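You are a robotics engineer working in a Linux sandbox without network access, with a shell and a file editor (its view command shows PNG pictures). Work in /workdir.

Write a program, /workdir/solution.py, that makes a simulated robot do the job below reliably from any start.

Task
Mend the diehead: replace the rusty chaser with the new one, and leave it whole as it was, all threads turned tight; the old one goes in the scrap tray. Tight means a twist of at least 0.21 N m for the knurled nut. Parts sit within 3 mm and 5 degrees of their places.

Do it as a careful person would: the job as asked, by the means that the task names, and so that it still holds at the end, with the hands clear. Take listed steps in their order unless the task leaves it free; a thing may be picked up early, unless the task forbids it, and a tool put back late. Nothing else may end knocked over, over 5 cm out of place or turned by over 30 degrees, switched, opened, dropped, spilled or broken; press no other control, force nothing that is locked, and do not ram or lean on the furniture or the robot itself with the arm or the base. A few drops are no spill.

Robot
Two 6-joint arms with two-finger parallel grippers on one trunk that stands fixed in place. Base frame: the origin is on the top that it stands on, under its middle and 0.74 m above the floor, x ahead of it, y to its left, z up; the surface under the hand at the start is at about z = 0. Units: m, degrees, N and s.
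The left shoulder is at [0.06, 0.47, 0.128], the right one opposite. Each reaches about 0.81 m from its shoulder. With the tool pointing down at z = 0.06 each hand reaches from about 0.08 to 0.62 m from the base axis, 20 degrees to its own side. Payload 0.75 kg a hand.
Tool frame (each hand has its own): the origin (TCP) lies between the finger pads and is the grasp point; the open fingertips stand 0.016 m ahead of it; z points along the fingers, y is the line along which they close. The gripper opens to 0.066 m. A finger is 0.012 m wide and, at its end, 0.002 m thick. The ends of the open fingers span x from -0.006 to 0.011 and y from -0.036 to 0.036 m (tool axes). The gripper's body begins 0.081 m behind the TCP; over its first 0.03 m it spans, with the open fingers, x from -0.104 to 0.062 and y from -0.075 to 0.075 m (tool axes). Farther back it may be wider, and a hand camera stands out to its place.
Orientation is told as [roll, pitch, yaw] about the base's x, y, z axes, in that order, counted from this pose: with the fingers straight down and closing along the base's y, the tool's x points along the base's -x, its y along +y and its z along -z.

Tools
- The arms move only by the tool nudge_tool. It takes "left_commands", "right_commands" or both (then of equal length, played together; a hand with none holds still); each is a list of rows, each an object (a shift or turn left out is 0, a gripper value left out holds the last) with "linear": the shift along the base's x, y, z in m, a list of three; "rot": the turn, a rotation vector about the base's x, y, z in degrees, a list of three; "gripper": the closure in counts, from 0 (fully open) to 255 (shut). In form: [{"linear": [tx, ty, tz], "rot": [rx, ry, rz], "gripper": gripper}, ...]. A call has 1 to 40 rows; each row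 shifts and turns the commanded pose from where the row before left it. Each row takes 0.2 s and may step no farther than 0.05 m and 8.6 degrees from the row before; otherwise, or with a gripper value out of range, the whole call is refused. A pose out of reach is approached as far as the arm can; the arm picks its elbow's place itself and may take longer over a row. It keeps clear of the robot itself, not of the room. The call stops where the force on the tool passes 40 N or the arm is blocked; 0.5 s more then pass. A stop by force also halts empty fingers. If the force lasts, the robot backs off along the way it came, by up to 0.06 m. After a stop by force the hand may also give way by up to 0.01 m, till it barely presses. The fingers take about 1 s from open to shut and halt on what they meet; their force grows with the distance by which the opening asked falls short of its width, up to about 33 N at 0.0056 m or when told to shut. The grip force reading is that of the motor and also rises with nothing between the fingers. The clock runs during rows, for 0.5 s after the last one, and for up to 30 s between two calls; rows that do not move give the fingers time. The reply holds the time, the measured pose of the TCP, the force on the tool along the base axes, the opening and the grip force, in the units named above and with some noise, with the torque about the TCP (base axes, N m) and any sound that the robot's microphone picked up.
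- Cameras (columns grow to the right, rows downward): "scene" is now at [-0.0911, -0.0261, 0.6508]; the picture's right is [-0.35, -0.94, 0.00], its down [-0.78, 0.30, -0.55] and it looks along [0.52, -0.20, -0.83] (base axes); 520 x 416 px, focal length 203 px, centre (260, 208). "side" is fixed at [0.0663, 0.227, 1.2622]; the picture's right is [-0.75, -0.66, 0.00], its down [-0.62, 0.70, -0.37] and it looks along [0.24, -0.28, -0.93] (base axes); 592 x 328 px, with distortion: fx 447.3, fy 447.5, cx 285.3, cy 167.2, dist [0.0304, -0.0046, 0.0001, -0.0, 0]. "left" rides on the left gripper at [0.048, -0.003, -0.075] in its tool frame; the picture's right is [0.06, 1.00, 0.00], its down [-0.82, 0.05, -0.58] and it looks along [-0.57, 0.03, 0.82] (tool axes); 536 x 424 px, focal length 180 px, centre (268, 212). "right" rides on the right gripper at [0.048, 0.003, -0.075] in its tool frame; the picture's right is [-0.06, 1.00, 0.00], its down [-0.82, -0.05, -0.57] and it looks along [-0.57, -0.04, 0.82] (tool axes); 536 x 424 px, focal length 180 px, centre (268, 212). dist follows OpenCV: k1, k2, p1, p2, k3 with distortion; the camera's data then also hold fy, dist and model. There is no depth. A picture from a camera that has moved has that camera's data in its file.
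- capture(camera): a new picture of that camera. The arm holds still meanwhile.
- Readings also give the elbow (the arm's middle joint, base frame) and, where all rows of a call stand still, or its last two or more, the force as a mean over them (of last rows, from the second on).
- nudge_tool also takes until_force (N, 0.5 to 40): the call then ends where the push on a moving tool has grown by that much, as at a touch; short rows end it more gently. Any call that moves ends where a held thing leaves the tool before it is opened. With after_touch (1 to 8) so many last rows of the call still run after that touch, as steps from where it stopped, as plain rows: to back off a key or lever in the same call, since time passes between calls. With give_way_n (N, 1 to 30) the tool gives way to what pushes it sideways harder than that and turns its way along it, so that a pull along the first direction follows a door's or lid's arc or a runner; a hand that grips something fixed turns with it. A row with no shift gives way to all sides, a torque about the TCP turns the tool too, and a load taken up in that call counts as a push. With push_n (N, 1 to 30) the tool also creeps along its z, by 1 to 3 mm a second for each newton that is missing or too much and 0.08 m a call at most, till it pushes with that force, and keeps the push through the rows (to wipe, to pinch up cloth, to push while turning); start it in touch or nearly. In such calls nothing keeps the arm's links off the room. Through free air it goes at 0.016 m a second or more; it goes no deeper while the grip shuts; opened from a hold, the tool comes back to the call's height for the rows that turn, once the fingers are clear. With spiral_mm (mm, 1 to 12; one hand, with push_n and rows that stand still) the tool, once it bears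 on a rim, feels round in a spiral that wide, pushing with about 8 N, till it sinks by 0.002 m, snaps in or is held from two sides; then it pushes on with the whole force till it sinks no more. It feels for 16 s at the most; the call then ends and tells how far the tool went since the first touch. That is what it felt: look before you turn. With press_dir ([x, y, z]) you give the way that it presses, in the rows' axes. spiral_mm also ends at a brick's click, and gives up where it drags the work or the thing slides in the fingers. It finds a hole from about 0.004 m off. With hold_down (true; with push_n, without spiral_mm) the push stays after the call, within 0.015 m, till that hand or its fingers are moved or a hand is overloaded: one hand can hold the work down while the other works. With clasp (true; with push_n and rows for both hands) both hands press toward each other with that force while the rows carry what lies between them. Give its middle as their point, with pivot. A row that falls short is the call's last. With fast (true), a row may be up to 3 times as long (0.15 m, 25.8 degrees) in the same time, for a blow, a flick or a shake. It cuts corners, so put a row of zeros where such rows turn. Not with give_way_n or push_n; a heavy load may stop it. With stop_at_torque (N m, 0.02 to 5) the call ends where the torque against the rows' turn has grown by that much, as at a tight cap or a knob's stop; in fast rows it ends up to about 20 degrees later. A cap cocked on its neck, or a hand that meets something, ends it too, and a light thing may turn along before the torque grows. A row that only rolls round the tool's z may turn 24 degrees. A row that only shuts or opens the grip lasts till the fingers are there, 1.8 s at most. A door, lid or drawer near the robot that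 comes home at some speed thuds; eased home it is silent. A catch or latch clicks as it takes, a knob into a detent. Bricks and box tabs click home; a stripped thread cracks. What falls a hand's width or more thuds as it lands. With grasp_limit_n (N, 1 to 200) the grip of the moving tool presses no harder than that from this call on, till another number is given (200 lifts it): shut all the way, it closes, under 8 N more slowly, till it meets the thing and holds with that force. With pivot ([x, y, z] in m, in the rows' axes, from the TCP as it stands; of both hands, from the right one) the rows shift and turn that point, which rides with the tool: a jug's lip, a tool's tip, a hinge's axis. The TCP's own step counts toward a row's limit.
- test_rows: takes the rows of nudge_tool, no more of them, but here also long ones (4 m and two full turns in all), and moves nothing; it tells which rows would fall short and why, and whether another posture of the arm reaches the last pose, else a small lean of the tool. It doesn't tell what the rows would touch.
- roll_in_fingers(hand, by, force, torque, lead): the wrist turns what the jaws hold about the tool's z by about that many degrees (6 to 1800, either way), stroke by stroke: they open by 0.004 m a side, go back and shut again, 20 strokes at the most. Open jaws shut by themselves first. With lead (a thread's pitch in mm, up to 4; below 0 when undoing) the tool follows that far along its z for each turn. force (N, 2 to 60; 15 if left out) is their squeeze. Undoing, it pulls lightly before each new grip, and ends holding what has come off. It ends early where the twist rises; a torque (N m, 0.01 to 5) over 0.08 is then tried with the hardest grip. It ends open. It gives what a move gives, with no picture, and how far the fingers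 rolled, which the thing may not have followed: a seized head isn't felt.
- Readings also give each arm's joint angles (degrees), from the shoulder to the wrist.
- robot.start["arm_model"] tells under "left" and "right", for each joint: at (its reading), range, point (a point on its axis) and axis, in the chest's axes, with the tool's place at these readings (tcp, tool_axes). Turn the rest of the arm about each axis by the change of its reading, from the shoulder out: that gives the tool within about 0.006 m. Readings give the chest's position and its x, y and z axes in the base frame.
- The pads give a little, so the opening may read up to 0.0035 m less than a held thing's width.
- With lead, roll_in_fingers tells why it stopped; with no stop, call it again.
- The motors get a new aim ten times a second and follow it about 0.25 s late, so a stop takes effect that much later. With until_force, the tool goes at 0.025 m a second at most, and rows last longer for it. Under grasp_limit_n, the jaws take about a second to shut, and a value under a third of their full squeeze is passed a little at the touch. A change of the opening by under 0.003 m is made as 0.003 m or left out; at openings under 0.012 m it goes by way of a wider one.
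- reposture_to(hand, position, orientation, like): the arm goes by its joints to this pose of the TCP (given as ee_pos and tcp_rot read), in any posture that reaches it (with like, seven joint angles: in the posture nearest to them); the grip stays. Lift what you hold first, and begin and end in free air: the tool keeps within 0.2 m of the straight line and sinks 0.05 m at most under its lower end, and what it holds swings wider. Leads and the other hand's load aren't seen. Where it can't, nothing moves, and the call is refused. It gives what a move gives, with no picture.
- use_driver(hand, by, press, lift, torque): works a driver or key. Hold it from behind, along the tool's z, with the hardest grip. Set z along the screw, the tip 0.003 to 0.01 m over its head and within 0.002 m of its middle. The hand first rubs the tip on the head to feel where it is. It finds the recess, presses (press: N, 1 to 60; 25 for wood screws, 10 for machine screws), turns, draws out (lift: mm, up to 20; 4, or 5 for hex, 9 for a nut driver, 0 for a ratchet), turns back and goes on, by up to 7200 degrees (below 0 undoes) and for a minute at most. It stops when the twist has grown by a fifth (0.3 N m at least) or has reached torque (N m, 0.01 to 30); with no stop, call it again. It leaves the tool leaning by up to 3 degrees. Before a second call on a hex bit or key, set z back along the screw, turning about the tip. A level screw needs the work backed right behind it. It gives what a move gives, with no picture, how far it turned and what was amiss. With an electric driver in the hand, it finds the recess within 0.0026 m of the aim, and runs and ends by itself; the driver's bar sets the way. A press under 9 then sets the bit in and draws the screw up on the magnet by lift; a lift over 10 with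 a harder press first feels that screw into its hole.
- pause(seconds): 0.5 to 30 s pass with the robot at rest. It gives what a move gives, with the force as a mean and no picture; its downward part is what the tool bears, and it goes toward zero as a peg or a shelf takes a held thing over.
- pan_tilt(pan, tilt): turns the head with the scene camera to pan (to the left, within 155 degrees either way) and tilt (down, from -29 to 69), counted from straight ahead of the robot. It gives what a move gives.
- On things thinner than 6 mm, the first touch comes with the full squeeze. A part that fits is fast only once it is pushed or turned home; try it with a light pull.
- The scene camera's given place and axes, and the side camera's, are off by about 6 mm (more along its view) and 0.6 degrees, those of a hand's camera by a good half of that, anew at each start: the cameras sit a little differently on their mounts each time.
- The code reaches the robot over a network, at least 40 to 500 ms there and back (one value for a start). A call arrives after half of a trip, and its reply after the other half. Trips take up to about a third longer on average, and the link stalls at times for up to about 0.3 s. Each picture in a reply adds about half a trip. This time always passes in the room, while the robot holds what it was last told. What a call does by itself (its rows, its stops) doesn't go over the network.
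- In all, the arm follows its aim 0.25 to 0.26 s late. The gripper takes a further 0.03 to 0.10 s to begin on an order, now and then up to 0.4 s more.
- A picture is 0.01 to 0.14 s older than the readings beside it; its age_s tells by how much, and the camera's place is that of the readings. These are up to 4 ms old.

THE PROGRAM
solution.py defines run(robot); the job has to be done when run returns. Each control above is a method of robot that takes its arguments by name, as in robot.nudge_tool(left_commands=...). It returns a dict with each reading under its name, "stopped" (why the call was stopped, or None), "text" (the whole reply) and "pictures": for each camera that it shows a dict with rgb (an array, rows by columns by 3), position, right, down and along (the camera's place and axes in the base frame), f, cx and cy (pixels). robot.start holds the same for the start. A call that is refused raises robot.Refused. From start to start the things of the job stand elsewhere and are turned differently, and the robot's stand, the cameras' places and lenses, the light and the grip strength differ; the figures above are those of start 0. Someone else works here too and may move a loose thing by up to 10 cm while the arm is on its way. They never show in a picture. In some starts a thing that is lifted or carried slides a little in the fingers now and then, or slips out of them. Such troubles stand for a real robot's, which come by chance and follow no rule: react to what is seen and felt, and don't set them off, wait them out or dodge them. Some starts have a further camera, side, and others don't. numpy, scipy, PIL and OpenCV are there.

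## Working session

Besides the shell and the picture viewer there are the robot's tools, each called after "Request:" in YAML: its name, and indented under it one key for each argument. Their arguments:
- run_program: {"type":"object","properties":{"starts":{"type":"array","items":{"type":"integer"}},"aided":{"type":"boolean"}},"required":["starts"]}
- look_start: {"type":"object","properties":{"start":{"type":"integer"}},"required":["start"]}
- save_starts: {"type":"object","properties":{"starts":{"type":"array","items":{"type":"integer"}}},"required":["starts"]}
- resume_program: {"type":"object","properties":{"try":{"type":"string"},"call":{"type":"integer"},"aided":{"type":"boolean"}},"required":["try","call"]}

Start 0 reads:
t: 0.0
left_ee_pos: [0.3403, 0.0905, 0.241]
left_tcp_rot: [0.8, 0.6, -0.3]
left_contact_force: [-0.3, 0.0, -0.3]
left_moment: [-0.02, 0.02, 0.0]
left_width: 0.066
left_gripper_force: 0.2
left_joint angles: [53.5, 25.6, 0.0, 51.4, 0.0, 104.0, 53.2]
left_elbow: [0.1691, 0.3232, 0.3731]
right_ee_pos: [0.3014, -0.182, 0.2423]
right_tcp_rot: [-0.5, 0.7, 0.3]
right_contact_force: [-0.3, 0.0, 0.3]
right_moment: [0.03, -0.02, 0.0]
right_width: 0.066
right_gripper_force: 0.1
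right_joint angles: [49.9, 3.8, 0.0, 82.6, 0.2, 94.4, 49.6]
right_elbow: [0.1112, -0.4088, 0.4231]
chest position: [0.0001, 0.0, 0.1278]
chest axes: [[1.0, 0.0, 0.0], [0.0, 1.0, 0.0], [0.0, 0.0, 1.0]]
head pan, tilt: [-20.7, 56.5]
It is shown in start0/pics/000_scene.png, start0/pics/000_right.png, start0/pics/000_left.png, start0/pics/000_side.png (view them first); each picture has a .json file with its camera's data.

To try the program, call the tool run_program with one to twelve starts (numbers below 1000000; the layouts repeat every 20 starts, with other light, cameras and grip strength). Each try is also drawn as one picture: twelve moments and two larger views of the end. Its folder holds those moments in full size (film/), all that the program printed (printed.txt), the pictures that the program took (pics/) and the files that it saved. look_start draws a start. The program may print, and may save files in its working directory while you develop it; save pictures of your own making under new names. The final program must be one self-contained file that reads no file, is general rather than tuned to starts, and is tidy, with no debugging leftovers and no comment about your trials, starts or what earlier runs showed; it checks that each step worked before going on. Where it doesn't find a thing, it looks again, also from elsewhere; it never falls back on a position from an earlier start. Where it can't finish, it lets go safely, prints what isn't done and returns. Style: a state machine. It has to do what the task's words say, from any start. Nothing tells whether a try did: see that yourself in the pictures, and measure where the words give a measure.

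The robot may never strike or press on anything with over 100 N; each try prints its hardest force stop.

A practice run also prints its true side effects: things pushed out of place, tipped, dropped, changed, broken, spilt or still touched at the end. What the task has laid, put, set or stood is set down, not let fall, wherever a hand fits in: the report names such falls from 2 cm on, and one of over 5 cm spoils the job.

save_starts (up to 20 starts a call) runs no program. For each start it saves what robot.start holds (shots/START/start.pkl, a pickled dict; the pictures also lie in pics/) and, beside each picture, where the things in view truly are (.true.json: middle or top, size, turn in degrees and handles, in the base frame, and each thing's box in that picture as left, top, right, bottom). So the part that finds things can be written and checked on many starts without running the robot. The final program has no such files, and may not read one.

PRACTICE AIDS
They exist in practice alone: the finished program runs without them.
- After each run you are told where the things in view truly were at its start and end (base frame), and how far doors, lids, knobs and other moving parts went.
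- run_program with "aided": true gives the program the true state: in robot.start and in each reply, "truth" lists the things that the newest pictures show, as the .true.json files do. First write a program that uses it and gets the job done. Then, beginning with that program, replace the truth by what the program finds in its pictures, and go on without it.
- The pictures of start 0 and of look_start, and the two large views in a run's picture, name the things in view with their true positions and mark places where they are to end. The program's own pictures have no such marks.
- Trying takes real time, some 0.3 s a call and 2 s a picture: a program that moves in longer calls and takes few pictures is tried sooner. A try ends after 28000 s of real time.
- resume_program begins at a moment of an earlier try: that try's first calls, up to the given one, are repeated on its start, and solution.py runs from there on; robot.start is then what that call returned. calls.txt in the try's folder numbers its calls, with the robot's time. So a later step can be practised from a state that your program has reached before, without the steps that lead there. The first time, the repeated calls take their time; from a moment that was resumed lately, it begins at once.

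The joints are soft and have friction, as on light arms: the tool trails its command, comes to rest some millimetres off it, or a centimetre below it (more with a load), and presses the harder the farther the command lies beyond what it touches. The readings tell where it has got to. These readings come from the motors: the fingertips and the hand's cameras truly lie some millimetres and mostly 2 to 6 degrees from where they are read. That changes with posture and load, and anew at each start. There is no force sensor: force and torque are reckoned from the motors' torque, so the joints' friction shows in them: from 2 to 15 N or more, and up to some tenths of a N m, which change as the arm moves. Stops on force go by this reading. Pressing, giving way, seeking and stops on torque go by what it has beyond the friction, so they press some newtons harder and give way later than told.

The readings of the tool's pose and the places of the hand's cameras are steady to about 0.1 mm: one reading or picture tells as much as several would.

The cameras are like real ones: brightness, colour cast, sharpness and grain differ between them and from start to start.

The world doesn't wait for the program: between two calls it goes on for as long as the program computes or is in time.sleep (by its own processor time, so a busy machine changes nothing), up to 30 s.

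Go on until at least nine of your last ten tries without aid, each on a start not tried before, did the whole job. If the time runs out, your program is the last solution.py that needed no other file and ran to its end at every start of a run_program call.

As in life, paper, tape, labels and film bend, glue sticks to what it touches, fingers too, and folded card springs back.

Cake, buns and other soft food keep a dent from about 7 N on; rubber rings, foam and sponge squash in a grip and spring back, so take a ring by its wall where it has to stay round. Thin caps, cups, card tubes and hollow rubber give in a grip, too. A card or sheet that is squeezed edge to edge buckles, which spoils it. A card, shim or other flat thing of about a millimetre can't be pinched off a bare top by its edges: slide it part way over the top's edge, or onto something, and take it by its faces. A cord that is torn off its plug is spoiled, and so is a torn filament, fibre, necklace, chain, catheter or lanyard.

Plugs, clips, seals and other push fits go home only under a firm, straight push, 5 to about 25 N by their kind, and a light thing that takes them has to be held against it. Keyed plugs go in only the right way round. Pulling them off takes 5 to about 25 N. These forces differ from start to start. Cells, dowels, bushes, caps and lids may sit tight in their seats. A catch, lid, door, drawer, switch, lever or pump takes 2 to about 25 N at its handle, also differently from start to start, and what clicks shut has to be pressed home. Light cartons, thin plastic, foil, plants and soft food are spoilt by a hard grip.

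```bash
cd /workdir; ls -laR . | head -50; cat start0/pics/*.json; nproc; free -g; python3 -V; python3 -c "import cv2, scipy, numpy; print(cv2.__version__, scipy.__version__, numpy.__version__)"
```

```text
.:
total 16
drwxr-xr-x  4 agent agent 4096 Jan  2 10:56 .
drwxr-xr-x 22 root  root  4096 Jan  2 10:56 ..
drwxr-xr-x  2 agent agent 4096 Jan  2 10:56 pics
drwxr-xr-x  3 agent agent 4096 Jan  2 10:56 start0

./pics:
total 8
drwxr-xr-x 2 agent agent 4096 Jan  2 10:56 .
drwxr-xr-x 4 agent agent 4096 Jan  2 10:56 ..

./start0:
total 12
drwxr-xr-x 3 agent agent 4096 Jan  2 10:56 .
drwxr-xr-x 4 agent agent 4096 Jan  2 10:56 ..
drwxr-xr-x 2 agent agent 4096 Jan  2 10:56 pics

./start0/pics:
total 1276
drwxr-xr-x 2 agent agent   4096 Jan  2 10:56 .
drwxr-xr-x 3 agent agent   4096 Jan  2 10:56 ..
-rw-r--r-- 1 agent agent    194 Jan  1  1970 000_left.json
-rw-r--r-- 1 agent agent 316401 Jan  1  1970 000_left.png
-rw-r--r-- 1 agent agent    201 Jan  1  1970 000_right.json
-rw-r--r-- 1 agent agent 300955 Jan  1  1970 000_right.png
-rw-r--r-- 1 agent agent    201 Jan  1  1970 000_scene.json
-rw-r--r-- 1 agent agent 349497 Jan  1  1970 000_scene.png
-rw-r--r-- 1 agent agent    272 Jan  1  1970 000_side.json
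-rw-r--r-- 1 agent agent 306549 Jan  1  1970 000_side.png
{"position": [0.2938, 0.086, 0.3167], "right": [-0.054, 0.9984, 0.0151], "down": [0.8234, 0.036, 0.5665], "along": [0.565, 0.0431, -0.8239], "f": 179.9, "cx": 268.0, "cy": 212.0, "age_s": 0.033}{"position": [0.2548, -0.1782, 0.3177], "right": [0.0552, 0.9984, -0.0101], "down": [0.8248, -0.0399, 0.5641], "along": [0.5628, -0.0395, -0.8256], "f": 179.9, "cx": 268.0, "cy": 212.0, "age_s": 0.027}{"position": [-0.0911, -0.0261, 0.6508], "right": [-0.3542, -0.9352, 0.0], "down": [-0.7802, 0.2955, -0.5514], "along": [0.5156, -0.1953, -0.8342], "f": 202.9, "cx": 260.0, "cy": 208.0, "age_s": 0.019}{"position": [0.0663, 0.227, 1.2622], "right": [-0.7493, -0.6622, 0.0], "down": [-0.6154, 0.6965, -0.369], "along": [0.2444, -0.2765, -0.9294], "f": 447.3, "cx": 285.3, "cy": 167.2, "fy": 447.5, "dist": [0.0304, -0.0046, 0.0001, -0.0, 0], "model": "radial", "age_s": 0.09}2
               total        used        free      shared  buff/cache   available
Mem:               3           0           3           0           0           3
Swap:              0           0           0
Python 3.13.15
4.12.0 1.16.1 2.3.5
```

View /workdir/start0/pics/000_scene.png

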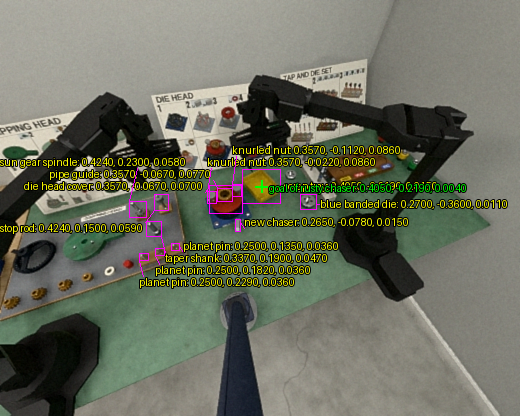

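View /workdir/start0/pics/000_right.png

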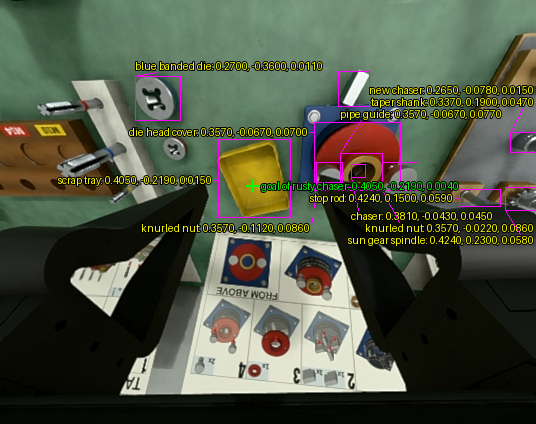

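View /workdir/start0/pics/000_left.png

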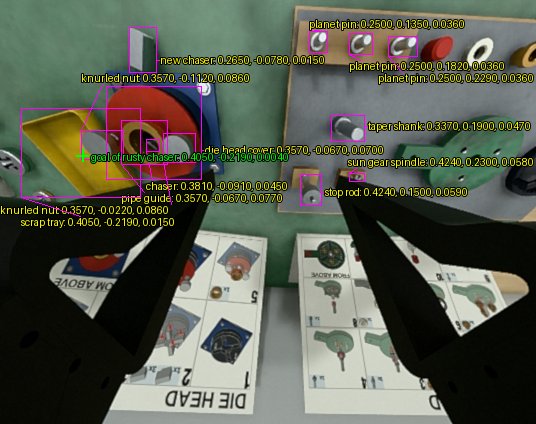

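View /workdir/start0/pics/000_side.png

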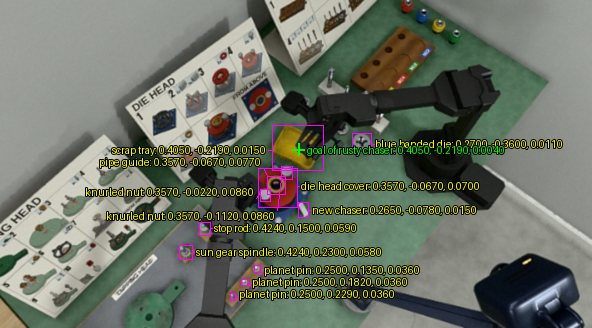

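Request:
save_starts:
  starts: [0,1,2,3,4,5,6,7,8,9,10,11,12,13,14,15,16,17,18,19]

```text
shots/0: start.pkl, pics/000_scene.true.json, pics/000_right.true.json, pics/000_left.true.json, pics/000_side.true.json
shots/1: start.pkl, pics/000_scene.true.json, pics/000_right.true.json, pics/000_left.true.json, pics/000_side.true.json
shots/2: start.pkl, pics/000_scene.true.json, pics/000_right.true.json, pics/000_left.true.json, pics/000_side.true.json
shots/3: start.pkl, pics/000_scene.true.json, pics/000_right.true.json, pics/000_left.true.json, pics/000_side.true.json
shots/4: start.pkl, pics/000_scene.true.json, pics/000_right.true.json, pics/000_left.true.json, pics/000_side.true.json
shots/5: start.pkl, pics/000_scene.true.json, pics/000_right.true.json, pics/000_left.true.json, pics/000_side.true.json
shots/6: start.pkl, pics/000_scene.true.json, pics/000_right.true.json, pics/000_left.true.json, pics/000_side.true.json
shots/7: start.pkl, pics/000_scene.true.json, pics/000_right.true.json, pics/000_left.true.json, pics/000_side.true.json
shots/8: start.pkl, pics/000_scene.true.json, pics/000_right.true.json, pics/000_left.true.json, pics/000_side.true.json
shots/9: start.pkl, pics/000_scene.true.json, pics/000_right.true.json, pics/000_left.true.json, pics/000_side.true.json
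shots/10: start.pkl, pics/000_scene.true.json, pics/000_right.true.json, pics/000_left.true.json, pics/000_side.true.json
shots/11: start.pkl, pics/000_scene.true.json, pics/000_right.true.json, pics/000_left.true.json, pics/000_side.true.json
shots/12: start.pkl, pics/000_scene.true.json, pics/000_right.true.json, pics/000_left.true.json, pics/000_side.true.json
shots/13: start.pkl, pics/000_scene.true.json, pics/000_right.true.json, pics/000_left.true.json, pics/000_side.true.json
shots/14: start.pkl, pics/000_scene.true.json, pics/000_right.true.json, pics/000_left.true.json, pics/000_side.true.json
shots/15: start.pkl, pics/000_scene.true.json, pics/000_right.true.json, pics/000_left.true.json, pics/000_side.true.json
shots/16: start.pkl, pics/000_scene.true.json, pics/000_right.true.json, pics/000_left.true.json, pics/000_side.true.json
shots/17: start.pkl, pics/000_scene.true.json, pics/000_right.true.json, pics/000_left.true.json, pics/000_side.true.json
shots/18: start.pkl, pics/000_scene.true.json, pics/000_right.true.json, pics/000_left.true.json, pics/000_side.true.json
shots/19: start.pkl, pics/000_scene.true.json, pics/000_right.true.json, pics/000_left.true.json, pics/000_side.true.json
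```

```bash
cd /workdir; ls -R shots/0; cat shots/0/pics/000_right.true.json; echo; python3 -c "
import pickle
d=pickle.load(open('shots/0/start.pkl','rb'))
for k,v in d.items():
    if k=='pictures':
        for c,p in v.items(): print(c,{a:(b if a!='rgb' else b.shape) for a,b in p.items()})
    else: print(k,':',v)
"
```

```text
shots/0:
pics
start.pkl

shots/0/pics:
000_left.json
000_left.png
000_left.true.json
000_right.json
000_right.png
000_right.true.json
000_scene.json
000_scene.png
000_scene.true.json
000_side.json
000_side.png
000_side.true.json
{"time_s": 0.0, "things": [{"name": "chaser", "centre": [0.381, -0.091, 0.045], "size": [0.036, 0.014, 0.03], "yaw": -45.0, "tilt": 0, "foot_top_z": [0.03, 0.06]}, {"name": "chaser", "centre": [0.381, -0.043, 0.045], "size": [0.036, 0.014, 0.03], "yaw": 45.0, "tilt": 0, "foot_top_z": [0.03, 0.06], "box": [351, 164, 365, 177]}, {"name": "new chaser", "centre": [0.265, -0.078, 0.015], "size": [0.036, 0.014, 0.03], "yaw": -21.0, "tilt": 0, "foot_top_z": [0.0, 0.03], "box": [338, 71, 369, 106]}, {"name": "die head cover", "centre": [0.357, -0.067, 0.07], "size": [0.115, 0.116, 0.021], "yaw": -90.0, "tilt": 0, "foot_top_z": [0.06, 0.081], "box": [314, 122, 400, 190]}, {"name": "pipe guide", "centre": [0.357, -0.067, 0.077], "size": [0.05, 0.05, 0.028], "yaw": -90.0, "tilt": 0, "foot_top_z": [0.063, 0.091], "box": [340, 153, 382, 187]}, {"name": "knurled nut", "centre": [0.357, -0.022, 0.086], "size": [0.029, 0.029, 0.04], "yaw": -90.0, "tilt": 0, "foot_top_z": [0.066, 0.106], "box": [382, 162, 417, 190]}, {"name": "knurled nut", "centre": [0.357, -0.112, 0.086], "size": [0.029, 0.029, 0.04], "yaw": -90.0, "tilt": 0, "foot_top_z": [0.066, 0.106], "box": [316, 162, 342, 182]}, {"name": "scrap tray", "top": [0.405, -0.219, 0.004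], "size": [0.124, 0.094], "yaw": 15.0}, {"name": "stop rod", "centre": [0.424, 0.15, 0.059], "size": [0.026, 0.026, 0.086], "yaw": -90.0, "tilt": 0, "foot_top_z": [0.016, 0.102], "box": [459, 189, 500, 206]}, {"name": "taper shank", "centre": [0.337, 0.19, 0.047], "size": [0.024, 0.024, 0.072], "yaw": -90.0, "tilt": 0, "foot_top_z": [0.011, 0.083], "box": [510, 132, 536, 152]}, {"name": "planet pin", "centre": [0.25, 0.135, 0.036], "size": [0.016, 0.016, 0.044], "yaw": -90.0, "tilt": 0, "foot_top_z": [0.014, 0.058]}, {"name": "planet pin", "centre": [0.25, 0.182, 0.036], "size": [0.016, 0.016, 0.044], "yaw": -90.0, "tilt": 0, "foot_top_z": [0.014, 0.058]}, {"name": "sun gear spindle", "centre": [0.424, 0.23, 0.058], "size": [0.034, 0.034, 0.088], "yaw": -90.0, "tilt": 0, "foot_top_z": [0.014, 0.102], "box": [505, 187, 536, 210]}, {"name": "scrap tray", "centre": [0.405, -0.219, 0.015], "size": [0.13, 0.1, 0.03], "yaw": 15.0, "tilt": 0, "foot_top_z": [0.0, 0.03], "box": [218, 139, 290, 217]}, {"name": "planet pin", "centre": [0.25, 0.229, 0.036], "size": [0.016, 0.016, 0.044], "yaw": -90.0, "tilt": 0, "foot_top_z": [0.014, 0.058]}, {"name": "blue banded die", "centre": [0.27, -0.36, 0.011], "size": [0.055, 0.055, 0.022], "yaw": -90.0, "tilt": 0, "foot_top_z": [0.0, 0.022], "box": [135, 76, 180, 120]}]}
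stopped : None
text : t: 0.0
left_ee_pos: [0.3403, 0.0905, 0.241]
left_tcp_rot: [0.8, 0.6, -0.3]
left_contact_force: [-0.3, 0.0, -0.3]
left_moment: [-0.02, 0.02, 0.0]
left_width: 0.066
left_gripper_force: 0.2
left_joint angles: [53.5, 25.6, 0.0, 51.4, 0.0, 104.0, 53.2]
left_elbow: [0.1691, 0.3232, 0.3731]
right_ee_pos: [0.3014, -0.182, 0.2423]
right_tcp_rot: [-0.5, 0.7, 0.3]
right_contact_force: [-0.3, 0.0, 0.3]
right_moment: [0.03, -0.02, 0.0]
right_width: 0.066
right_gripper_force: 0.1
right_joint angles: [49.9, 3.8, 0.0, 82.6, 0.2, 94.4, 49.6]
right_elbow: [0.1112, -0.4088, 0.4231]
chest position: [0.0001, 0.0, 0.1278]
chest axes: [[1.0, 0.0, 0.0], [0.0, 1.0, 0.0], [0.0, 0.0, 1.0]]
head pan, tilt: [-20.7, 56.5]
t : 0.0
left_ee_pos : [0.3403, 0.0905, 0.241]
left_tcp_rot : [0.8, 0.6, -0.3]
left_contact_force : [-0.3, 0.0, -0.3]
left_moment : [-0.02, 0.02, 0.0]
left_width : 0.066
left_gripper_force : 0.2
left_joint angles : [53.5, 25.6, 0.0, 51.4, 0.0, 104.0, 53.2]
left_elbow : [0.1691, 0.3232, 0.3731]
right_ee_pos : [0.3014, -0.182, 0.2423]
right_tcp_rot : [-0.5, 0.7, 0.3]
right_contact_force : [-0.3, 0.0, 0.3]
right_moment : [0.03, -0.02, 0.0]
right_width : 0.066
right_gripper_force : 0.1
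right_joint angles : [49.9, 3.8, 0.0, 82.6, 0.2, 94.4, 49.6]
right_elbow : [0.1112, -0.4088, 0.4231]
chest position : [0.0001, 0.0, 0.1278]
chest axes : [[1.0, 0.0, 0.0], [0.0, 1.0, 0.0], [0.0, 0.0, 1.0]]
head pan, tilt : [-20.7, 56.5]
scene {'position': array([-0.0911, -0.0261,  0.6508]), 'right': array([-0.3542, -0.9352,  0.    ]), 'down': array([-0.7802,  0.2955, -0.5514]), 'along': array([ 0.5156, -0.1953, -0.8342]), 'f': 202.9, 'cx': 260.0, 'cy': 208.0, 'age_s': 0.019, 'rgb': (416, 520, 3)}
right {'position': array([ 0.2548, -0.1782,  0.3177]), 'right': array([ 0.0552,  0.9984, -0.0101]), 'down': array([ 0.8248, -0.0399,  0.5641]), 'along': array([ 0.5628, -0.0395, -0.8256]), 'f': 179.9, 'cx': 268.0, 'cy': 212.0, 'age_s': 0.027, 'rgb': (424, 536, 3)}
left {'position': array([0.2938, 0.086 , 0.3167]), 'right': array([-0.054 ,  0.9984,  0.0151]), 'down': array([0.8234, 0.036 , 0.5665]), 'along': array([ 0.565 ,  0.0431, -0.8239]), 'f': 179.9, 'cx': 268.0, 'cy': 212.0, 'age_s': 0.033, 'rgb': (424, 536, 3)}
side {'position': array([0.0663, 0.227 , 1.2622]), 'right': array([-0.7493, -0.6622,  0.    ]), 'down': array([-0.6154,  0.6965, -0.369 ]), 'along': array([ 0.2444, -0.2765, -0.9294]), 'f': 447.3, 'cx': 285.3, 'cy': 167.2, 'fy': 447.5, 'dist': array([ 0.0304, -0.0046,  0.0001, -0.    ,  0.    ]), 'model': 'radial', 'age_s': 0.09, 'rgb': (328, 592, 3)}
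arm_model : {'left': {'at': [53.53, 25.56, 0.01, 51.43, 0.01, 104.04, 53.18], 'range': [[-175.0, 175.0], [-104.0, 70.0], [0.0, 0.0], [2.0, 178.0], [-175.0, 175.0], [-105.0, 126.0], [-175.0, 175.0]], 'point': [[0.06, 0.47, -0.048], [0.06, 0.47, 0.0], [0.06, 0.47, 0.0], [0.1688, 0.3227, 0.245], [0.2847, 0.166, 0.29], [0.3426, 0.0876, 0.3125], [0.3414, 0.0891, 0.2078]], 'axis': [[0.0, 0.0, -1.0], [0.8042, 0.5943, 0.0], [0.0, 0.0, 0.0], [0.8042, 0.5943, 0.0], [-0.5791, 0.7836, -0.2252], [0.8042, 0.5943, -0.0002], [0.0108, -0.0142, 0.9998]], 'slides': [False, False, False, False, False, False, False], 'tcp': [0.3405, 0.0905, 0.1128], 'tool_axes': [[-0.9999, 0.0053, 0.0101], [0.0055, 0.9999, 0.0142], [-0.01, 0.0142, -0.9998]]}, 'right': {'at': [49.9, 3.83, 0.0, 82.63, 0.23, 94.45, 49.59], 'range': [[-175.0, 175.0], [-104.0, 70.0], [0.0, 0.0], [2.0, 178.0], [-175.0, 175.0], [-105.0, 126.0], [-175.0, 175.0]], 'point': [[0.06, -0.47, -0.048], [0.06, -0.47, 0.0], [0.06, -0.47, 0.0], [0.1112, -0.4092, 0.2954], [0.2398, -0.2565, 0.3077], [0.304, -0.1802, 0.3139], [0.3027, -0.1812, 0.2092]], 'axis': [[0.0, 0.0, 1.0], [-0.765, 0.6441, 0.0], [0.0, 0.0, 0.0], [-0.765, 0.6441, 0.0], [0.6429, 0.7635, 0.0617], [-0.7651, 0.6439, 0.004], [-0.0133, -0.0096, -0.9999]], 'slides': [False, False, False, False, False, False, False], 'tcp': [0.3015, -0.1821, 0.1142], 'tool_axes': [[-0.9999, -0.0048, 0.0126], [-0.0049, 0.9999, -0.0095], [-0.0125, -0.0096, -0.9999]]}}
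```

```bash
cd /workdir; python3 -c "
import json,glob,pickle
for s in range(20):
    T={}
    L=[]
    for f in sorted(glob.glob(f'shots/{s}/pics/*.true.json')):
        for t in json.load(open(f))['things']:
            k=(t['name'],tuple(t.get('centre',t.get('top'))))
            T[k]=t
    d=pickle.load(open(f'shots/{s}/start.pkl','rb'))
    print('---',s,d['left_ee_pos'],d['right_ee_pos'],d['head pan, tilt'],list(d['pictures']),d['chest position'])
    o=[]
    for k,t in sorted(T.items()):
        if any(w in k[0] for w in ['chaser','die head','knurled','pipe guide','scrap']): print('   ',k,t['size'],t['yaw'])
        else: o.append(k[0])
    print('    others',set(o))
"
```

```text
--- 0 [0.3403, 0.0905, 0.241] [0.3014, -0.182, 0.2423] [-20.7, 56.5] ['scene', 'right', 'left', 'side'] [0.0001, 0.0, 0.1278]
    ('chaser', (0.381, -0.091, 0.045)) [0.036, 0.014, 0.03] -45.0
    ('chaser', (0.381, -0.043, 0.045)) [0.036, 0.014, 0.03] 45.0
    ('die head cover', (0.357, -0.067, 0.07)) [0.115, 0.116, 0.021] -90.0
    ('knurled nut', (0.357, -0.112, 0.086)) [0.029, 0.029, 0.04] -90.0
    ('knurled nut', (0.357, -0.022, 0.086)) [0.029, 0.029, 0.04] -90.0
    ('new chaser', (0.265, -0.078, 0.015)) [0.036, 0.014, 0.03] -21.0
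    ('pipe guide', (0.357, -0.067, 0.077)) [0.05, 0.05, 0.028] -90.0
    ('scrap tray', (0.405, -0.219, 0.004)) [0.124, 0.094] 15.0
    ('scrap tray', (0.405, -0.219, 0.015)) [0.13, 0.1, 0.03] 15.0
    others {'taper shank', 'sun gear spindle', 'stop rod', 'planet pin', 'blue banded die'}
--- 1 [0.3239, 0.1383, 0.2417] [0.3179, -0.1525, 0.2795] [0.8, 49.2] ['scene', 'right', 'left', 'side'] [0.0, -0.0002, 0.128]
    ('chaser', (0.381, -0.041, 0.045)) [0.036, 0.014, 0.03] -45.0
    ('chaser', (0.381, 0.007, 0.045)) [0.036, 0.014, 0.03] 45.0
    ('die head cover', (0.357, -0.017, 0.07)) [0.115, 0.116, 0.021] -90.0
    ('knurled nut', (0.357, -0.062, 0.086)) [0.029, 0.029, 0.04] -90.0
    ('knurled nut', (0.357, 0.028, 0.086)) [0.029, 0.029, 0.04] -90.0
    ('new chaser', (0.414, 0.11, 0.015)) [0.036, 0.014, 0.03] -137.0
    ('pipe guide', (0.357, -0.017, 0.077)) [0.05, 0.05, 0.028] -90.0
    ('scrap tray', (0.269, -0.188, 0.004)) [0.124, 0.094] -77.0
    ('scrap tray', (0.269, -0.188, 0.015)) [0.13, 0.1, 0.03] -77.0
    others {'taper shank', 'sun gear spindle', 'rod buffer', 'stop rod', 'planet pin'}
--- 2 [0.3339, 0.1104, 0.2411] [0.3071, -0.1738, 0.2878] [5.7, 52.3] ['scene', 'right', 'left', 'side'] [0.0, 0.0001, 0.1279]
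    ('chaser', (0.381, -0.041, 0.045)) [0.036, 0.014, 0.03] -45.0
    ('chaser', (0.381, 0.007, 0.045)) [0.036, 0.014, 0.03] 45.0
    ('die head cover', (0.357, -0.017, 0.07)) [0.115, 0.116, 0.021] -90.0
    ('knurled nut', (0.357, -0.062, 0.086)) [0.029, 0.029, 0.04] -90.0
    ('knurled nut', (0.357, 0.028, 0.086)) [0.029, 0.029, 0.04] -90.0
    ('new chaser', (0.212, 0.079, 0.015)) [0.036, 0.014, 0.03] 116.0
    ('pipe guide', (0.357, -0.017, 0.077)) [0.05, 0.05, 0.028] -90.0
    ('scrap tray', (0.393, -0.191, 0.004)) [0.124, 0.094] -98.0
    ('scrap tray', (0.393, -0.191, 0.015)) [0.13, 0.1, 0.03] -98.0
    others {'taper shank', 'sun gear spindle', 'stop rod', 'planet pin', 'blue ringed tap'}
--- 3 [0.282, 0.2146, 0.3149] [0.3504, -0.0469, 0.2402] [6.1, 59.0] ['scene', 'right', 'left', 'side'] [-0.0001, -0.0003, 0.1282]
    ('chaser', (0.331, 0.059, 0.045)) [0.036, 0.014, 0.03] -45.0
    ('chaser', (0.331, 0.107, 0.045)) [0.036, 0.014, 0.03] 45.0
    ('die head cover', (0.307, 0.083, 0.07)) [0.115, 0.116, 0.021] -90.0
    ('knurled nut', (0.307, 0.038, 0.086)) [0.029, 0.029, 0.04] -90.0
    ('knurled nut', (0.307, 0.128, 0.086)) [0.029, 0.029, 0.04] -90.0
    ('new chaser', (0.17, 0.069, 0.015)) [0.036, 0.014, 0.03] 163.0
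    ('pipe guide', (0.307, 0.083, 0.077)) [0.05, 0.05, 0.028] -90.0
    ('rusty chaser', (0.283, 0.107, 0.045)) [0.036, 0.014, 0.03] 135.0
    ('scrap tray', (0.371, -0.099, 0.004)) [0.124, 0.094] -98.0
    ('scrap tray', (0.371, -0.099, 0.015)) [0.13, 0.1, 0.03] -98.0
    others {'taper shank', 'green banded die', 'red banded die', 'yellow banded die', 'stop rod', 'planet pin'}
--- 4 [0.267, 0.1095, 0.2848] [0.3223, -0.143, 0.2416] [-0.7, 58.3] ['scene', 'right', 'left', 'side'] [-0.0001, -0.0, 0.128]
    ('chaser', (0.381, 0.009, 0.045)) [0.036, 0.014, 0.03] -45.0
    ('chaser', (0.381, 0.057, 0.045)) [0.036, 0.014, 0.03] 45.0
    ('die head cover', (0.357, 0.033, 0.07)) [0.115, 0.116, 0.021] -90.0
    ('knurled nut', (0.357, -0.012, 0.086)) [0.029, 0.029, 0.04] -90.0
    ('knurled nut', (0.357, 0.078, 0.086)) [0.029, 0.029, 0.04] -90.0
    ('new chaser', (0.47, 0.11, 0.015)) [0.036, 0.014, 0.03] -10.0
    ('pipe guide', (0.357, 0.033, 0.077)) [0.05, 0.05, 0.028] -90.0
    ('scrap tray', (0.226, -0.126, 0.004)) [0.124, 0.094] -65.0
    ('scrap tray', (0.226, -0.126, 0.015)) [0.13, 0.1, 0.03] -65.0
    others {'green banded die', 'yellow ringed tap', 'red banded die', 'red ringed tap', 'planet pin', 'blue banded die', 'blue ringed tap'}
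--- 5 [0.3069, 0.1754, 0.2421] [0.3366, -0.1052, 0.2414] [-2.6, 65.6] ['scene', 'right', 'left', 'side'] [-0.0001, -0.0, 0.1279]
    ('chaser', (0.331, 0.009, 0.045)) [0.036, 0.014, 0.03] -45.0
    ('chaser', (0.331, 0.057, 0.045)) [0.036, 0.014, 0.03] 45.0
    ('die head cover', (0.307, 0.033, 0.07)) [0.115, 0.116, 0.021] -90.0
    ('knurled nut', (0.307, -0.012, 0.086)) [0.029, 0.029, 0.04] -90.0
    ('knurled nut', (0.307, 0.078, 0.086)) [0.029, 0.029, 0.04] -90.0
    ('new chaser', (0.202, 0.105, 0.015)) [0.036, 0.014, 0.03] -168.0
    ('pipe guide', (0.307, 0.033, 0.077)) [0.05, 0.05, 0.028] -90.0
    ('rusty chaser', (0.283, 0.057, 0.045)) [0.036, 0.014, 0.03] 135.0
    ('scrap tray', (0.318, -0.148, 0.004)) [0.124, 0.094] -92.0
    ('scrap tray', (0.318, -0.148, 0.015)) [0.13, 0.1, 0.03] -92.0
    others {'taper shank', 'sun gear spindle', 'stop rod', 'planet pin'}
--- 6 [0.3363, 0.1052, 0.2412] [0.3239, -0.1392, 0.2415] [-9.3, 64.3] ['scene', 'right', 'left', 'side'] [-0.0001, -0.0003, 0.128]
    ('chaser', (0.283, 0.009, 0.045)) [0.036, 0.014, 0.03] -135.0
    ('chaser', (0.331, 0.009, 0.045)) [0.036, 0.014, 0.03] -45.0
    ('chaser', (0.331, 0.057, 0.045)) [0.036, 0.014, 0.03] 45.0
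    ('die head cover', (0.307, 0.033, 0.07)) [0.115, 0.116, 0.021] -90.0
    ('knurled nut', (0.307, -0.012, 0.086)) [0.029, 0.029, 0.04] -90.0
    ('knurled nut', (0.307, 0.078, 0.086)) [0.029, 0.029, 0.04] -90.0
    ('new chaser', (0.344, -0.1, 0.015)) [0.036, 0.014, 0.03] -173.0
    ('pipe guide', (0.307, 0.033, 0.077)) [0.05, 0.05, 0.028] -90.0
    ('scrap tray', (0.214, -0.12, 0.004)) [0.124, 0.094] -107.0
    ('scrap tray', (0.214, -0.12, 0.015)) [0.13, 0.1, 0.03] -107.0
    others {'taper shank', 'green banded die', 'red banded die', 'stop rod', 'planet pin', 'blue ringed tap'}
--- 7 [0.3037, 0.1804, 0.2425] [0.3422, -0.0827, 0.2407] [-19.1, 50.8] ['scene', 'right', 'left', 'side'] [0.0, 0.0001, 0.1283]
    ('chaser', (0.381, 0.009, 0.045)) [0.036, 0.014, 0.03] -45.0
    ('chaser', (0.381, 0.057, 0.045)) [0.036, 0.014, 0.03] 45.0
    ('die head cover', (0.357, 0.033, 0.07)) [0.115, 0.116, 0.021] -90.0
    ('knurled nut', (0.357, -0.012, 0.086)) [0.029, 0.029, 0.04] -90.0
    ('knurled nut', (0.357, 0.078, 0.086)) [0.029, 0.029, 0.04] -90.0
    ('new chaser', (0.253, 0.143, 0.015)) [0.036, 0.014, 0.03] -32.0
    ('pipe guide', (0.357, 0.033, 0.077)) [0.05, 0.05, 0.028] -90.0
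    ('scrap tray', (0.229, -0.139, 0.004)) [0.124, 0.094] -81.0
    ('scrap tray', (0.229, -0.139, 0.015)) [0.13, 0.1, 0.03] -81.0
    others {'taper shank', 'sun gear spindle', 'red banded die', 'stop rod', 'planet pin'}
--- 8 [0.3085, 0.1726, 0.2881] [0.3287, -0.1285, 0.2412] [-14.5, 65.2] ['scene', 'right', 'left', 'side'] [-0.0001, -0.0001, 0.1279]
    ('chaser', (0.331, 0.009, 0.045)) [0.036, 0.014, 0.03] -45.0
    ('chaser', (0.331, 0.057, 0.045)) [0.036, 0.014, 0.03] 45.0
    ('die head cover', (0.307, 0.033, 0.07)) [0.115, 0.116, 0.021] -90.0
    ('knurled nut', (0.307, -0.012, 0.086)) [0.029, 0.029, 0.04] -90.0
    ('knurled nut', (0.307, 0.078, 0.086)) [0.029, 0.029, 0.04] -90.0
    ('new chaser', (0.335, 0.115, 0.015)) [0.036, 0.014, 0.03] -10.0
    ('pipe guide', (0.307, 0.033, 0.077)) [0.05, 0.05, 0.028] -90.0
    ('rusty chaser', (0.283, 0.057, 0.045)) [0.036, 0.014, 0.03] 135.0
    ('scrap tray', (0.365, -0.126, 0.004)) [0.124, 0.094] 15.0
    ('scrap tray', (0.365, -0.126, 0.015)) [0.13, 0.1, 0.03] 15.0
    others {'taper shank', 'green banded die', 'red banded die', 'stop rod', 'planet pin', 'blue ringed tap'}
--- 9 [0.3044, 0.1794, 0.2838] [0.3396, -0.0943, 0.2412] [9.6, 65.0] ['scene', 'right', 'left', 'side'] [-0.0, -0.0001, 0.1278]
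    ('chaser', (0.331, 0.009, 0.045)) [0.036, 0.014, 0.03] -45.0
    ('chaser', (0.331, 0.057, 0.045)) [0.036, 0.014, 0.03] 45.0
    ('die head cover', (0.307, 0.033, 0.07)) [0.115, 0.116, 0.021] -90.0
    ('knurled nut', (0.307, -0.012, 0.086)) [0.029, 0.029, 0.04] -90.0
    ('knurled nut', (0.307, 0.078, 0.086)) [0.029, 0.029, 0.04] -90.0
    ('new chaser', (0.366, 0.172, 0.015)) [0.036, 0.014, 0.03] -129.0
    ('pipe guide', (0.307, 0.033, 0.077)) [0.05, 0.05, 0.028] -90.0
    ('rusty chaser', (0.283, 0.057, 0.045)) [0.036, 0.014, 0.03] 135.0
    ('scrap tray', (0.3, -0.125, 0.004)) [0.124, 0.094] -88.0
    ('scrap tray', (0.3, -0.125, 0.015)) [0.13, 0.1, 0.03] -88.0
    others {'taper shank', 'sun gear spindle', 'green banded die', 'stop rod', 'planet pin'}
--- 10 [0.3075, 0.1729, 0.2423] [0.3273, -0.1306, 0.241] [-10.3, 50.8] ['scene', 'right', 'left', 'side'] [-0.0, -0.0, 0.128]
    ('chaser', (0.331, 0.009, 0.045)) [0.036, 0.014, 0.03] -45.0
    ('chaser', (0.331, 0.057, 0.045)) [0.036, 0.014, 0.03] 45.0
    ('die head cover', (0.307, 0.033, 0.07)) [0.115, 0.116, 0.021] -90.0
    ('knurled nut', (0.307, -0.012, 0.086)) [0.029, 0.029, 0.04] -90.0
    ('knurled nut', (0.307, 0.078, 0.086)) [0.029, 0.029, 0.04] -90.0
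    ('new chaser', (0.424, 0.14, 0.015)) [0.036, 0.014, 0.03] 45.0
    ('pipe guide', (0.307, 0.033, 0.077)) [0.05, 0.05, 0.028] -90.0
    ('scrap tray', (0.329, -0.146, 0.004)) [0.124, 0.094] -96.0
    ('scrap tray', (0.329, -0.146, 0.015)) [0.13, 0.1, 0.03] -96.0
    others {'taper shank', 'sun gear spindle', 'green banded die', 'red banded die', 'stop rod', 'planet pin'}
--- 11 [0.2987, 0.1894, 0.3045] [0.3235, -0.1402, 0.2418] [-21.4, 66.8] ['scene', 'right', 'left', 'side'] [-0.0001, -0.0, 0.1282]
    ('chaser', (0.331, 0.009, 0.045)) [0.036, 0.014, 0.03] -45.0
    ('chaser', (0.331, 0.057, 0.045)) [0.036, 0.014, 0.03] 45.0
    ('die head cover', (0.307, 0.033, 0.07)) [0.115, 0.116, 0.021] -90.0
    ('knurled nut', (0.307, -0.012, 0.086)) [0.029, 0.029, 0.04] -90.0
    ('knurled nut', (0.307, 0.078, 0.086)) [0.029, 0.029, 0.04] -90.0
    ('new chaser', (0.189, 0.129, 0.015)) [0.036, 0.014, 0.03] 34.0
    ('pipe guide', (0.307, 0.033, 0.077)) [0.05, 0.05, 0.028] -90.0
    ('scrap tray', (0.361, -0.146, 0.004)) [0.124, 0.094] -89.0
    ('scrap tray', (0.361, -0.146, 0.015)) [0.13, 0.1, 0.03] -89.0
    others {'green banded die', 'yellow ringed tap', 'red banded die', 'stop rod', 'green ringed tap', 'blue banded die', 'blue ringed tap'}
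--- 12 [0.3258, 0.1333, 0.2417] [0.3015, -0.1834, 0.284] [-6.9, 65.8] ['scene', 'right', 'left', 'side'] [0.0, 0.0, 0.1279]
    ('chaser', (0.381, -0.041, 0.045)) [0.036, 0.014, 0.03] -45.0
    ('chaser', (0.381, 0.007, 0.045)) [0.036, 0.014, 0.03] 45.0
    ('die head cover', (0.357, -0.017, 0.07)) [0.115, 0.116, 0.021] -90.0
    ('knurled nut', (0.357, -0.062, 0.086)) [0.029, 0.029, 0.04] -90.0
    ('knurled nut', (0.357, 0.028, 0.086)) [0.029, 0.029, 0.04] -90.0
    ('new chaser', (0.219, 0.0, 0.015)) [0.036, 0.014, 0.03] -55.0
    ('pipe guide', (0.357, -0.017, 0.077)) [0.05, 0.05, 0.028] -90.0
    ('scrap tray', (0.407, -0.18, 0.004)) [0.124, 0.094] -82.0
    ('scrap tray', (0.407, -0.18, 0.015)) [0.13, 0.1, 0.03] -82.0
    others {'taper shank', 'sun gear spindle', 'stop rod', 'planet pin', 'blue ringed tap'}
--- 13 [0.306, 0.1761, 0.2421] [0.3365, -0.1047, 0.2405] [8.6, 58.7] ['scene', 'right', 'left', 'side'] [0.0001, 0.0, 0.128]
    ('chaser', (0.331, 0.009, 0.045)) [0.036, 0.014, 0.03] -45.0
    ('chaser', (0.331, 0.057, 0.045)) [0.036, 0.014, 0.03] 45.0
    ('die head cover', (0.307, 0.033, 0.07)) [0.115, 0.116, 0.021] -90.0
    ('knurled nut', (0.307, -0.012, 0.086)) [0.029, 0.029, 0.04] -90.0
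    ('knurled nut', (0.307, 0.078, 0.086)) [0.029, 0.029, 0.04] -90.0
    ('new chaser', (0.383, 0.178, 0.015)) [0.036, 0.014, 0.03] -167.0
    ('pipe guide', (0.307, 0.033, 0.077)) [0.05, 0.05, 0.028] -90.0
    ('rusty chaser', (0.283, 0.057, 0.045)) [0.036, 0.014, 0.03] 135.0
    ('scrap tray', (0.354, -0.156, 0.004)) [0.124, 0.094] -90.0
    ('scrap tray', (0.354, -0.156, 0.015)) [0.13, 0.1, 0.03] -90.0
    others {'taper shank', 'sun gear spindle', 'green banded die', 'stop rod', 'planet pin'}
--- 14 [0.3217, 0.1449, 0.2419] [0.329, -0.1273, 0.2409] [-16.3, 63.4] ['scene', 'right', 'left', 'side'] [-0.0, -0.0, 0.128]
    ('chaser', (0.381, -0.041, 0.045)) [0.036, 0.014, 0.03] -45.0
    ('chaser', (0.381, 0.007, 0.045)) [0.036, 0.014, 0.03] 45.0
    ('die head cover', (0.357, -0.017, 0.07)) [0.115, 0.116, 0.021] -90.0
    ('knurled nut', (0.357, -0.062, 0.086)) [0.029, 0.029, 0.04] -90.0
    ('knurled nut', (0.357, 0.028, 0.086)) [0.029, 0.029, 0.04] -90.0
    ('new chaser', (0.337, 0.114, 0.015)) [0.036, 0.014, 0.03] -21.0
    ('pipe guide', (0.357, -0.017, 0.077)) [0.05, 0.05, 0.028] -90.0
    ('scrap tray', (0.318, -0.196, 0.004)) [0.124, 0.094] -98.0
    ('scrap tray', (0.318, -0.196, 0.015)) [0.13, 0.1, 0.03] -98.0
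    others {'taper shank', 'sun gear spindle', 'red banded die', 'stop rod', 'planet pin'}
--- 15 [0.2875, 0.0188, 0.2409] [0.2786, -0.2174, 0.3017] [-6.0, 52.7] ['scene', 'right', 'left', 'side'] [-0.0, -0.0001, 0.1279]
    ('chaser', (0.381, -0.043, 0.045)) [0.036, 0.014, 0.03] 45.0
    ('die head cover', (0.357, -0.067, 0.07)) [0.115, 0.116, 0.021] -90.0
    ('knurled nut', (0.357, -0.112, 0.086)) [0.029, 0.029, 0.04] -90.0
    ('knurled nut', (0.357, -0.022, 0.086)) [0.029, 0.029, 0.04] -90.0
    ('new chaser', (0.267, -0.05, 0.015)) [0.036, 0.014, 0.03] 50.0
    ('pipe guide', (0.357, -0.067, 0.077)) [0.05, 0.05, 0.028] -90.0
    ('scrap tray', (0.393, -0.25, 0.004)) [0.124, 0.094] -81.0
    ('scrap tray', (0.393, -0.25, 0.015)) [0.13, 0.1, 0.03] -81.0
    others {'taper shank', 'sun gear spindle', 'stop rod', 'planet pin', 'blue banded die', 'blue ringed tap'}
--- 16 [0.3297, 0.1244, 0.2421] [0.311, -0.1663, 0.2418] [-28.4, 60.1] ['scene', 'right', 'left', 'side'] [0.0001, 0.0001, 0.128]
    ('chaser', (0.283, -0.041, 0.045)) [0.036, 0.014, 0.03] -135.0
    ('chaser', (0.331, -0.041, 0.045)) [0.036, 0.014, 0.03] -45.0
    ('chaser', (0.331, 0.007, 0.045)) [0.036, 0.014, 0.03] 45.0
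    ('die head cover', (0.307, -0.017, 0.07)) [0.115, 0.116, 0.021] -90.0
    ('knurled nut', (0.307, -0.062, 0.086)) [0.029, 0.029, 0.04] -90.0
    ('knurled nut', (0.307, 0.028, 0.086)) [0.029, 0.029, 0.04] -90.0
    ('new chaser', (0.195, 0.047, 0.015)) [0.036, 0.014, 0.03] -88.0
    ('pipe guide', (0.307, -0.017, 0.077)) [0.05, 0.05, 0.028] -90.0
    ('scrap tray', (0.188, -0.177, 0.004)) [0.124, 0.094] -68.0
    ('scrap tray', (0.188, -0.177, 0.015)) [0.13, 0.1, 0.03] -68.0
    others {'taper shank', 'sun gear spindle', 'red banded die', 'stop rod', 'planet pin'}
--- 17 [0.2775, 0.0796, 0.2762] [0.3249, -0.1387, 0.2765] [-10.1, 53.4] ['scene', 'right', 'left', 'side'] [0.0001, -0.0001, 0.1278]
    ('chaser', (0.381, 0.007, 0.045)) [0.036, 0.014, 0.03] 45.0
    ('die head cover', (0.357, -0.017, 0.07)) [0.115, 0.116, 0.021] -90.0
    ('knurled nut', (0.357, -0.062, 0.086)) [0.029, 0.029, 0.04] -90.0
    ('knurled nut', (0.357, 0.028, 0.086)) [0.029, 0.029, 0.04] -90.0
    ('new chaser', (0.481, -0.005, 0.015)) [0.036, 0.014, 0.03] -18.0
    ('pipe guide', (0.357, -0.017, 0.077)) [0.05, 0.05, 0.028] -90.0
    ('scrap tray', (0.439, -0.195, 0.004)) [0.124, 0.094] -81.0
    ('scrap tray', (0.439, -0.195, 0.015)) [0.13, 0.1, 0.03] -81.0
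    others {'taper shank', 'red banded die', 'stop rod', 'planet pin', 'blue banded die', 'blue ringed tap'}
--- 18 [0.4278, 0.3766, 0.2419] [0.2861, -0.0341, 0.2404] [-5.6, 66.0] ['scene', 'right', 'left', 'side'] [-0.0, -0.0002, 0.1279]
    ('chaser', (0.331, 0.107, 0.045)) [0.036, 0.014, 0.03] 45.0
    ('die head cover', (0.307, 0.083, 0.07)) [0.115, 0.116, 0.021] -90.0
    ('knurled nut', (0.307, 0.038, 0.086)) [0.029, 0.029, 0.04] -90.0
    ('knurled nut', (0.307, 0.128, 0.086)) [0.029, 0.029, 0.04] -90.0
    ('new chaser', (0.304, 0.208, 0.015)) [0.036, 0.014, 0.03] 115.0
    ('pipe guide', (0.307, 0.083, 0.077)) [0.05, 0.05, 0.028] -90.0
    ('scrap tray', (0.302, -0.075, 0.004)) [0.124, 0.094] -91.0
    ('scrap tray', (0.302, -0.075, 0.015)) [0.13, 0.1, 0.03] -91.0
    others {'taper shank', 'sun gear spindle', 'red banded die', 'gear kit board', 'tapping head leaflet', 'stop rod', 'blue banded die', 'carrier plate'}
--- 19 [0.2775, 0.2203, 0.317] [0.3951, -0.4704, 0.2033] [0.9, 57.0] ['scene', 'right', 'left', 'side'] [-0.0002, 0.0, 0.128]
    ('chaser', (0.381, 0.109, 0.045)) [0.036, 0.014, 0.03] -45.0
    ('chaser', (0.381, 0.157, 0.045)) [0.036, 0.014, 0.03] 45.0
    ('die head cover', (0.357, 0.133, 0.07)) [0.115, 0.116, 0.021] -90.0
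    ('knurled nut', (0.357, 0.088, 0.086)) [0.029, 0.029, 0.04] -90.0
    ('knurled nut', (0.357, 0.178, 0.086)) [0.029, 0.029, 0.04] -90.0
    ('new chaser', (0.311, 0.226, 0.015)) [0.036, 0.014, 0.03] -124.0
    ('pipe guide', (0.357, 0.133, 0.077)) [0.05, 0.05, 0.028] -90.0
    ('scrap tray', (0.443, -0.043, 0.004)) [0.124, 0.094] -72.0
    others {'yellow ringed tap', 'tap set leaflet', 'draining block', 'red ringed tap', 'green ringed tap', 'stop rod', 'planet pin', 'blue ringed tap'}
```

```bash
cd /workdir; mkdir -p v; cat > util.py <<'E'
import cv2, numpy as np
def crop(f, box, s, out):
    im=cv2.imread(f); x0,y0,x1,y1=box
    cv2.imwrite(out, cv2.resize(im[y0:y1,x0:x1],None,fx=s,fy=s,interpolation=cv2.INTER_CUBIC))
def grid(ims, n):
    h=max(i.shape[0] for i in ims); w=max(i.shape[1] for i in ims)
    rows=(len(ims)+n-1)//n
    g=np.zeros((rows*h,n*w,3),np.uint8)
    for k,i in enumerate(ims):
        g[(k//n)*h:(k//n)*h+i.shape[0],(k%n)*w:(k%n)*w+i.shape[1]]=i
    return g
E
python3 -c "
from util import *
cv2.imwrite('v/a.png',grid([cv2.imread(f'shots/{s}/pics/000_scene.png') for s in range(0,12)],3))
im=cv2.imread('shots/0/pics/000_right.png')
cv2.imwrite('v/b.png',cv2.resize(im[::-1,::-1],None,fx=3,fy=3,interpolation=cv2.INTER_CUBIC))
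im=cv2.imread('shots/0/pics/000_left.png')
cv2.imwrite('v/c.png',cv2.resize(im[::-1,::-1],None,fx=3,fy=3,interpolation=cv2.INTER_CUBIC))
"
```

```text
(no output)
```

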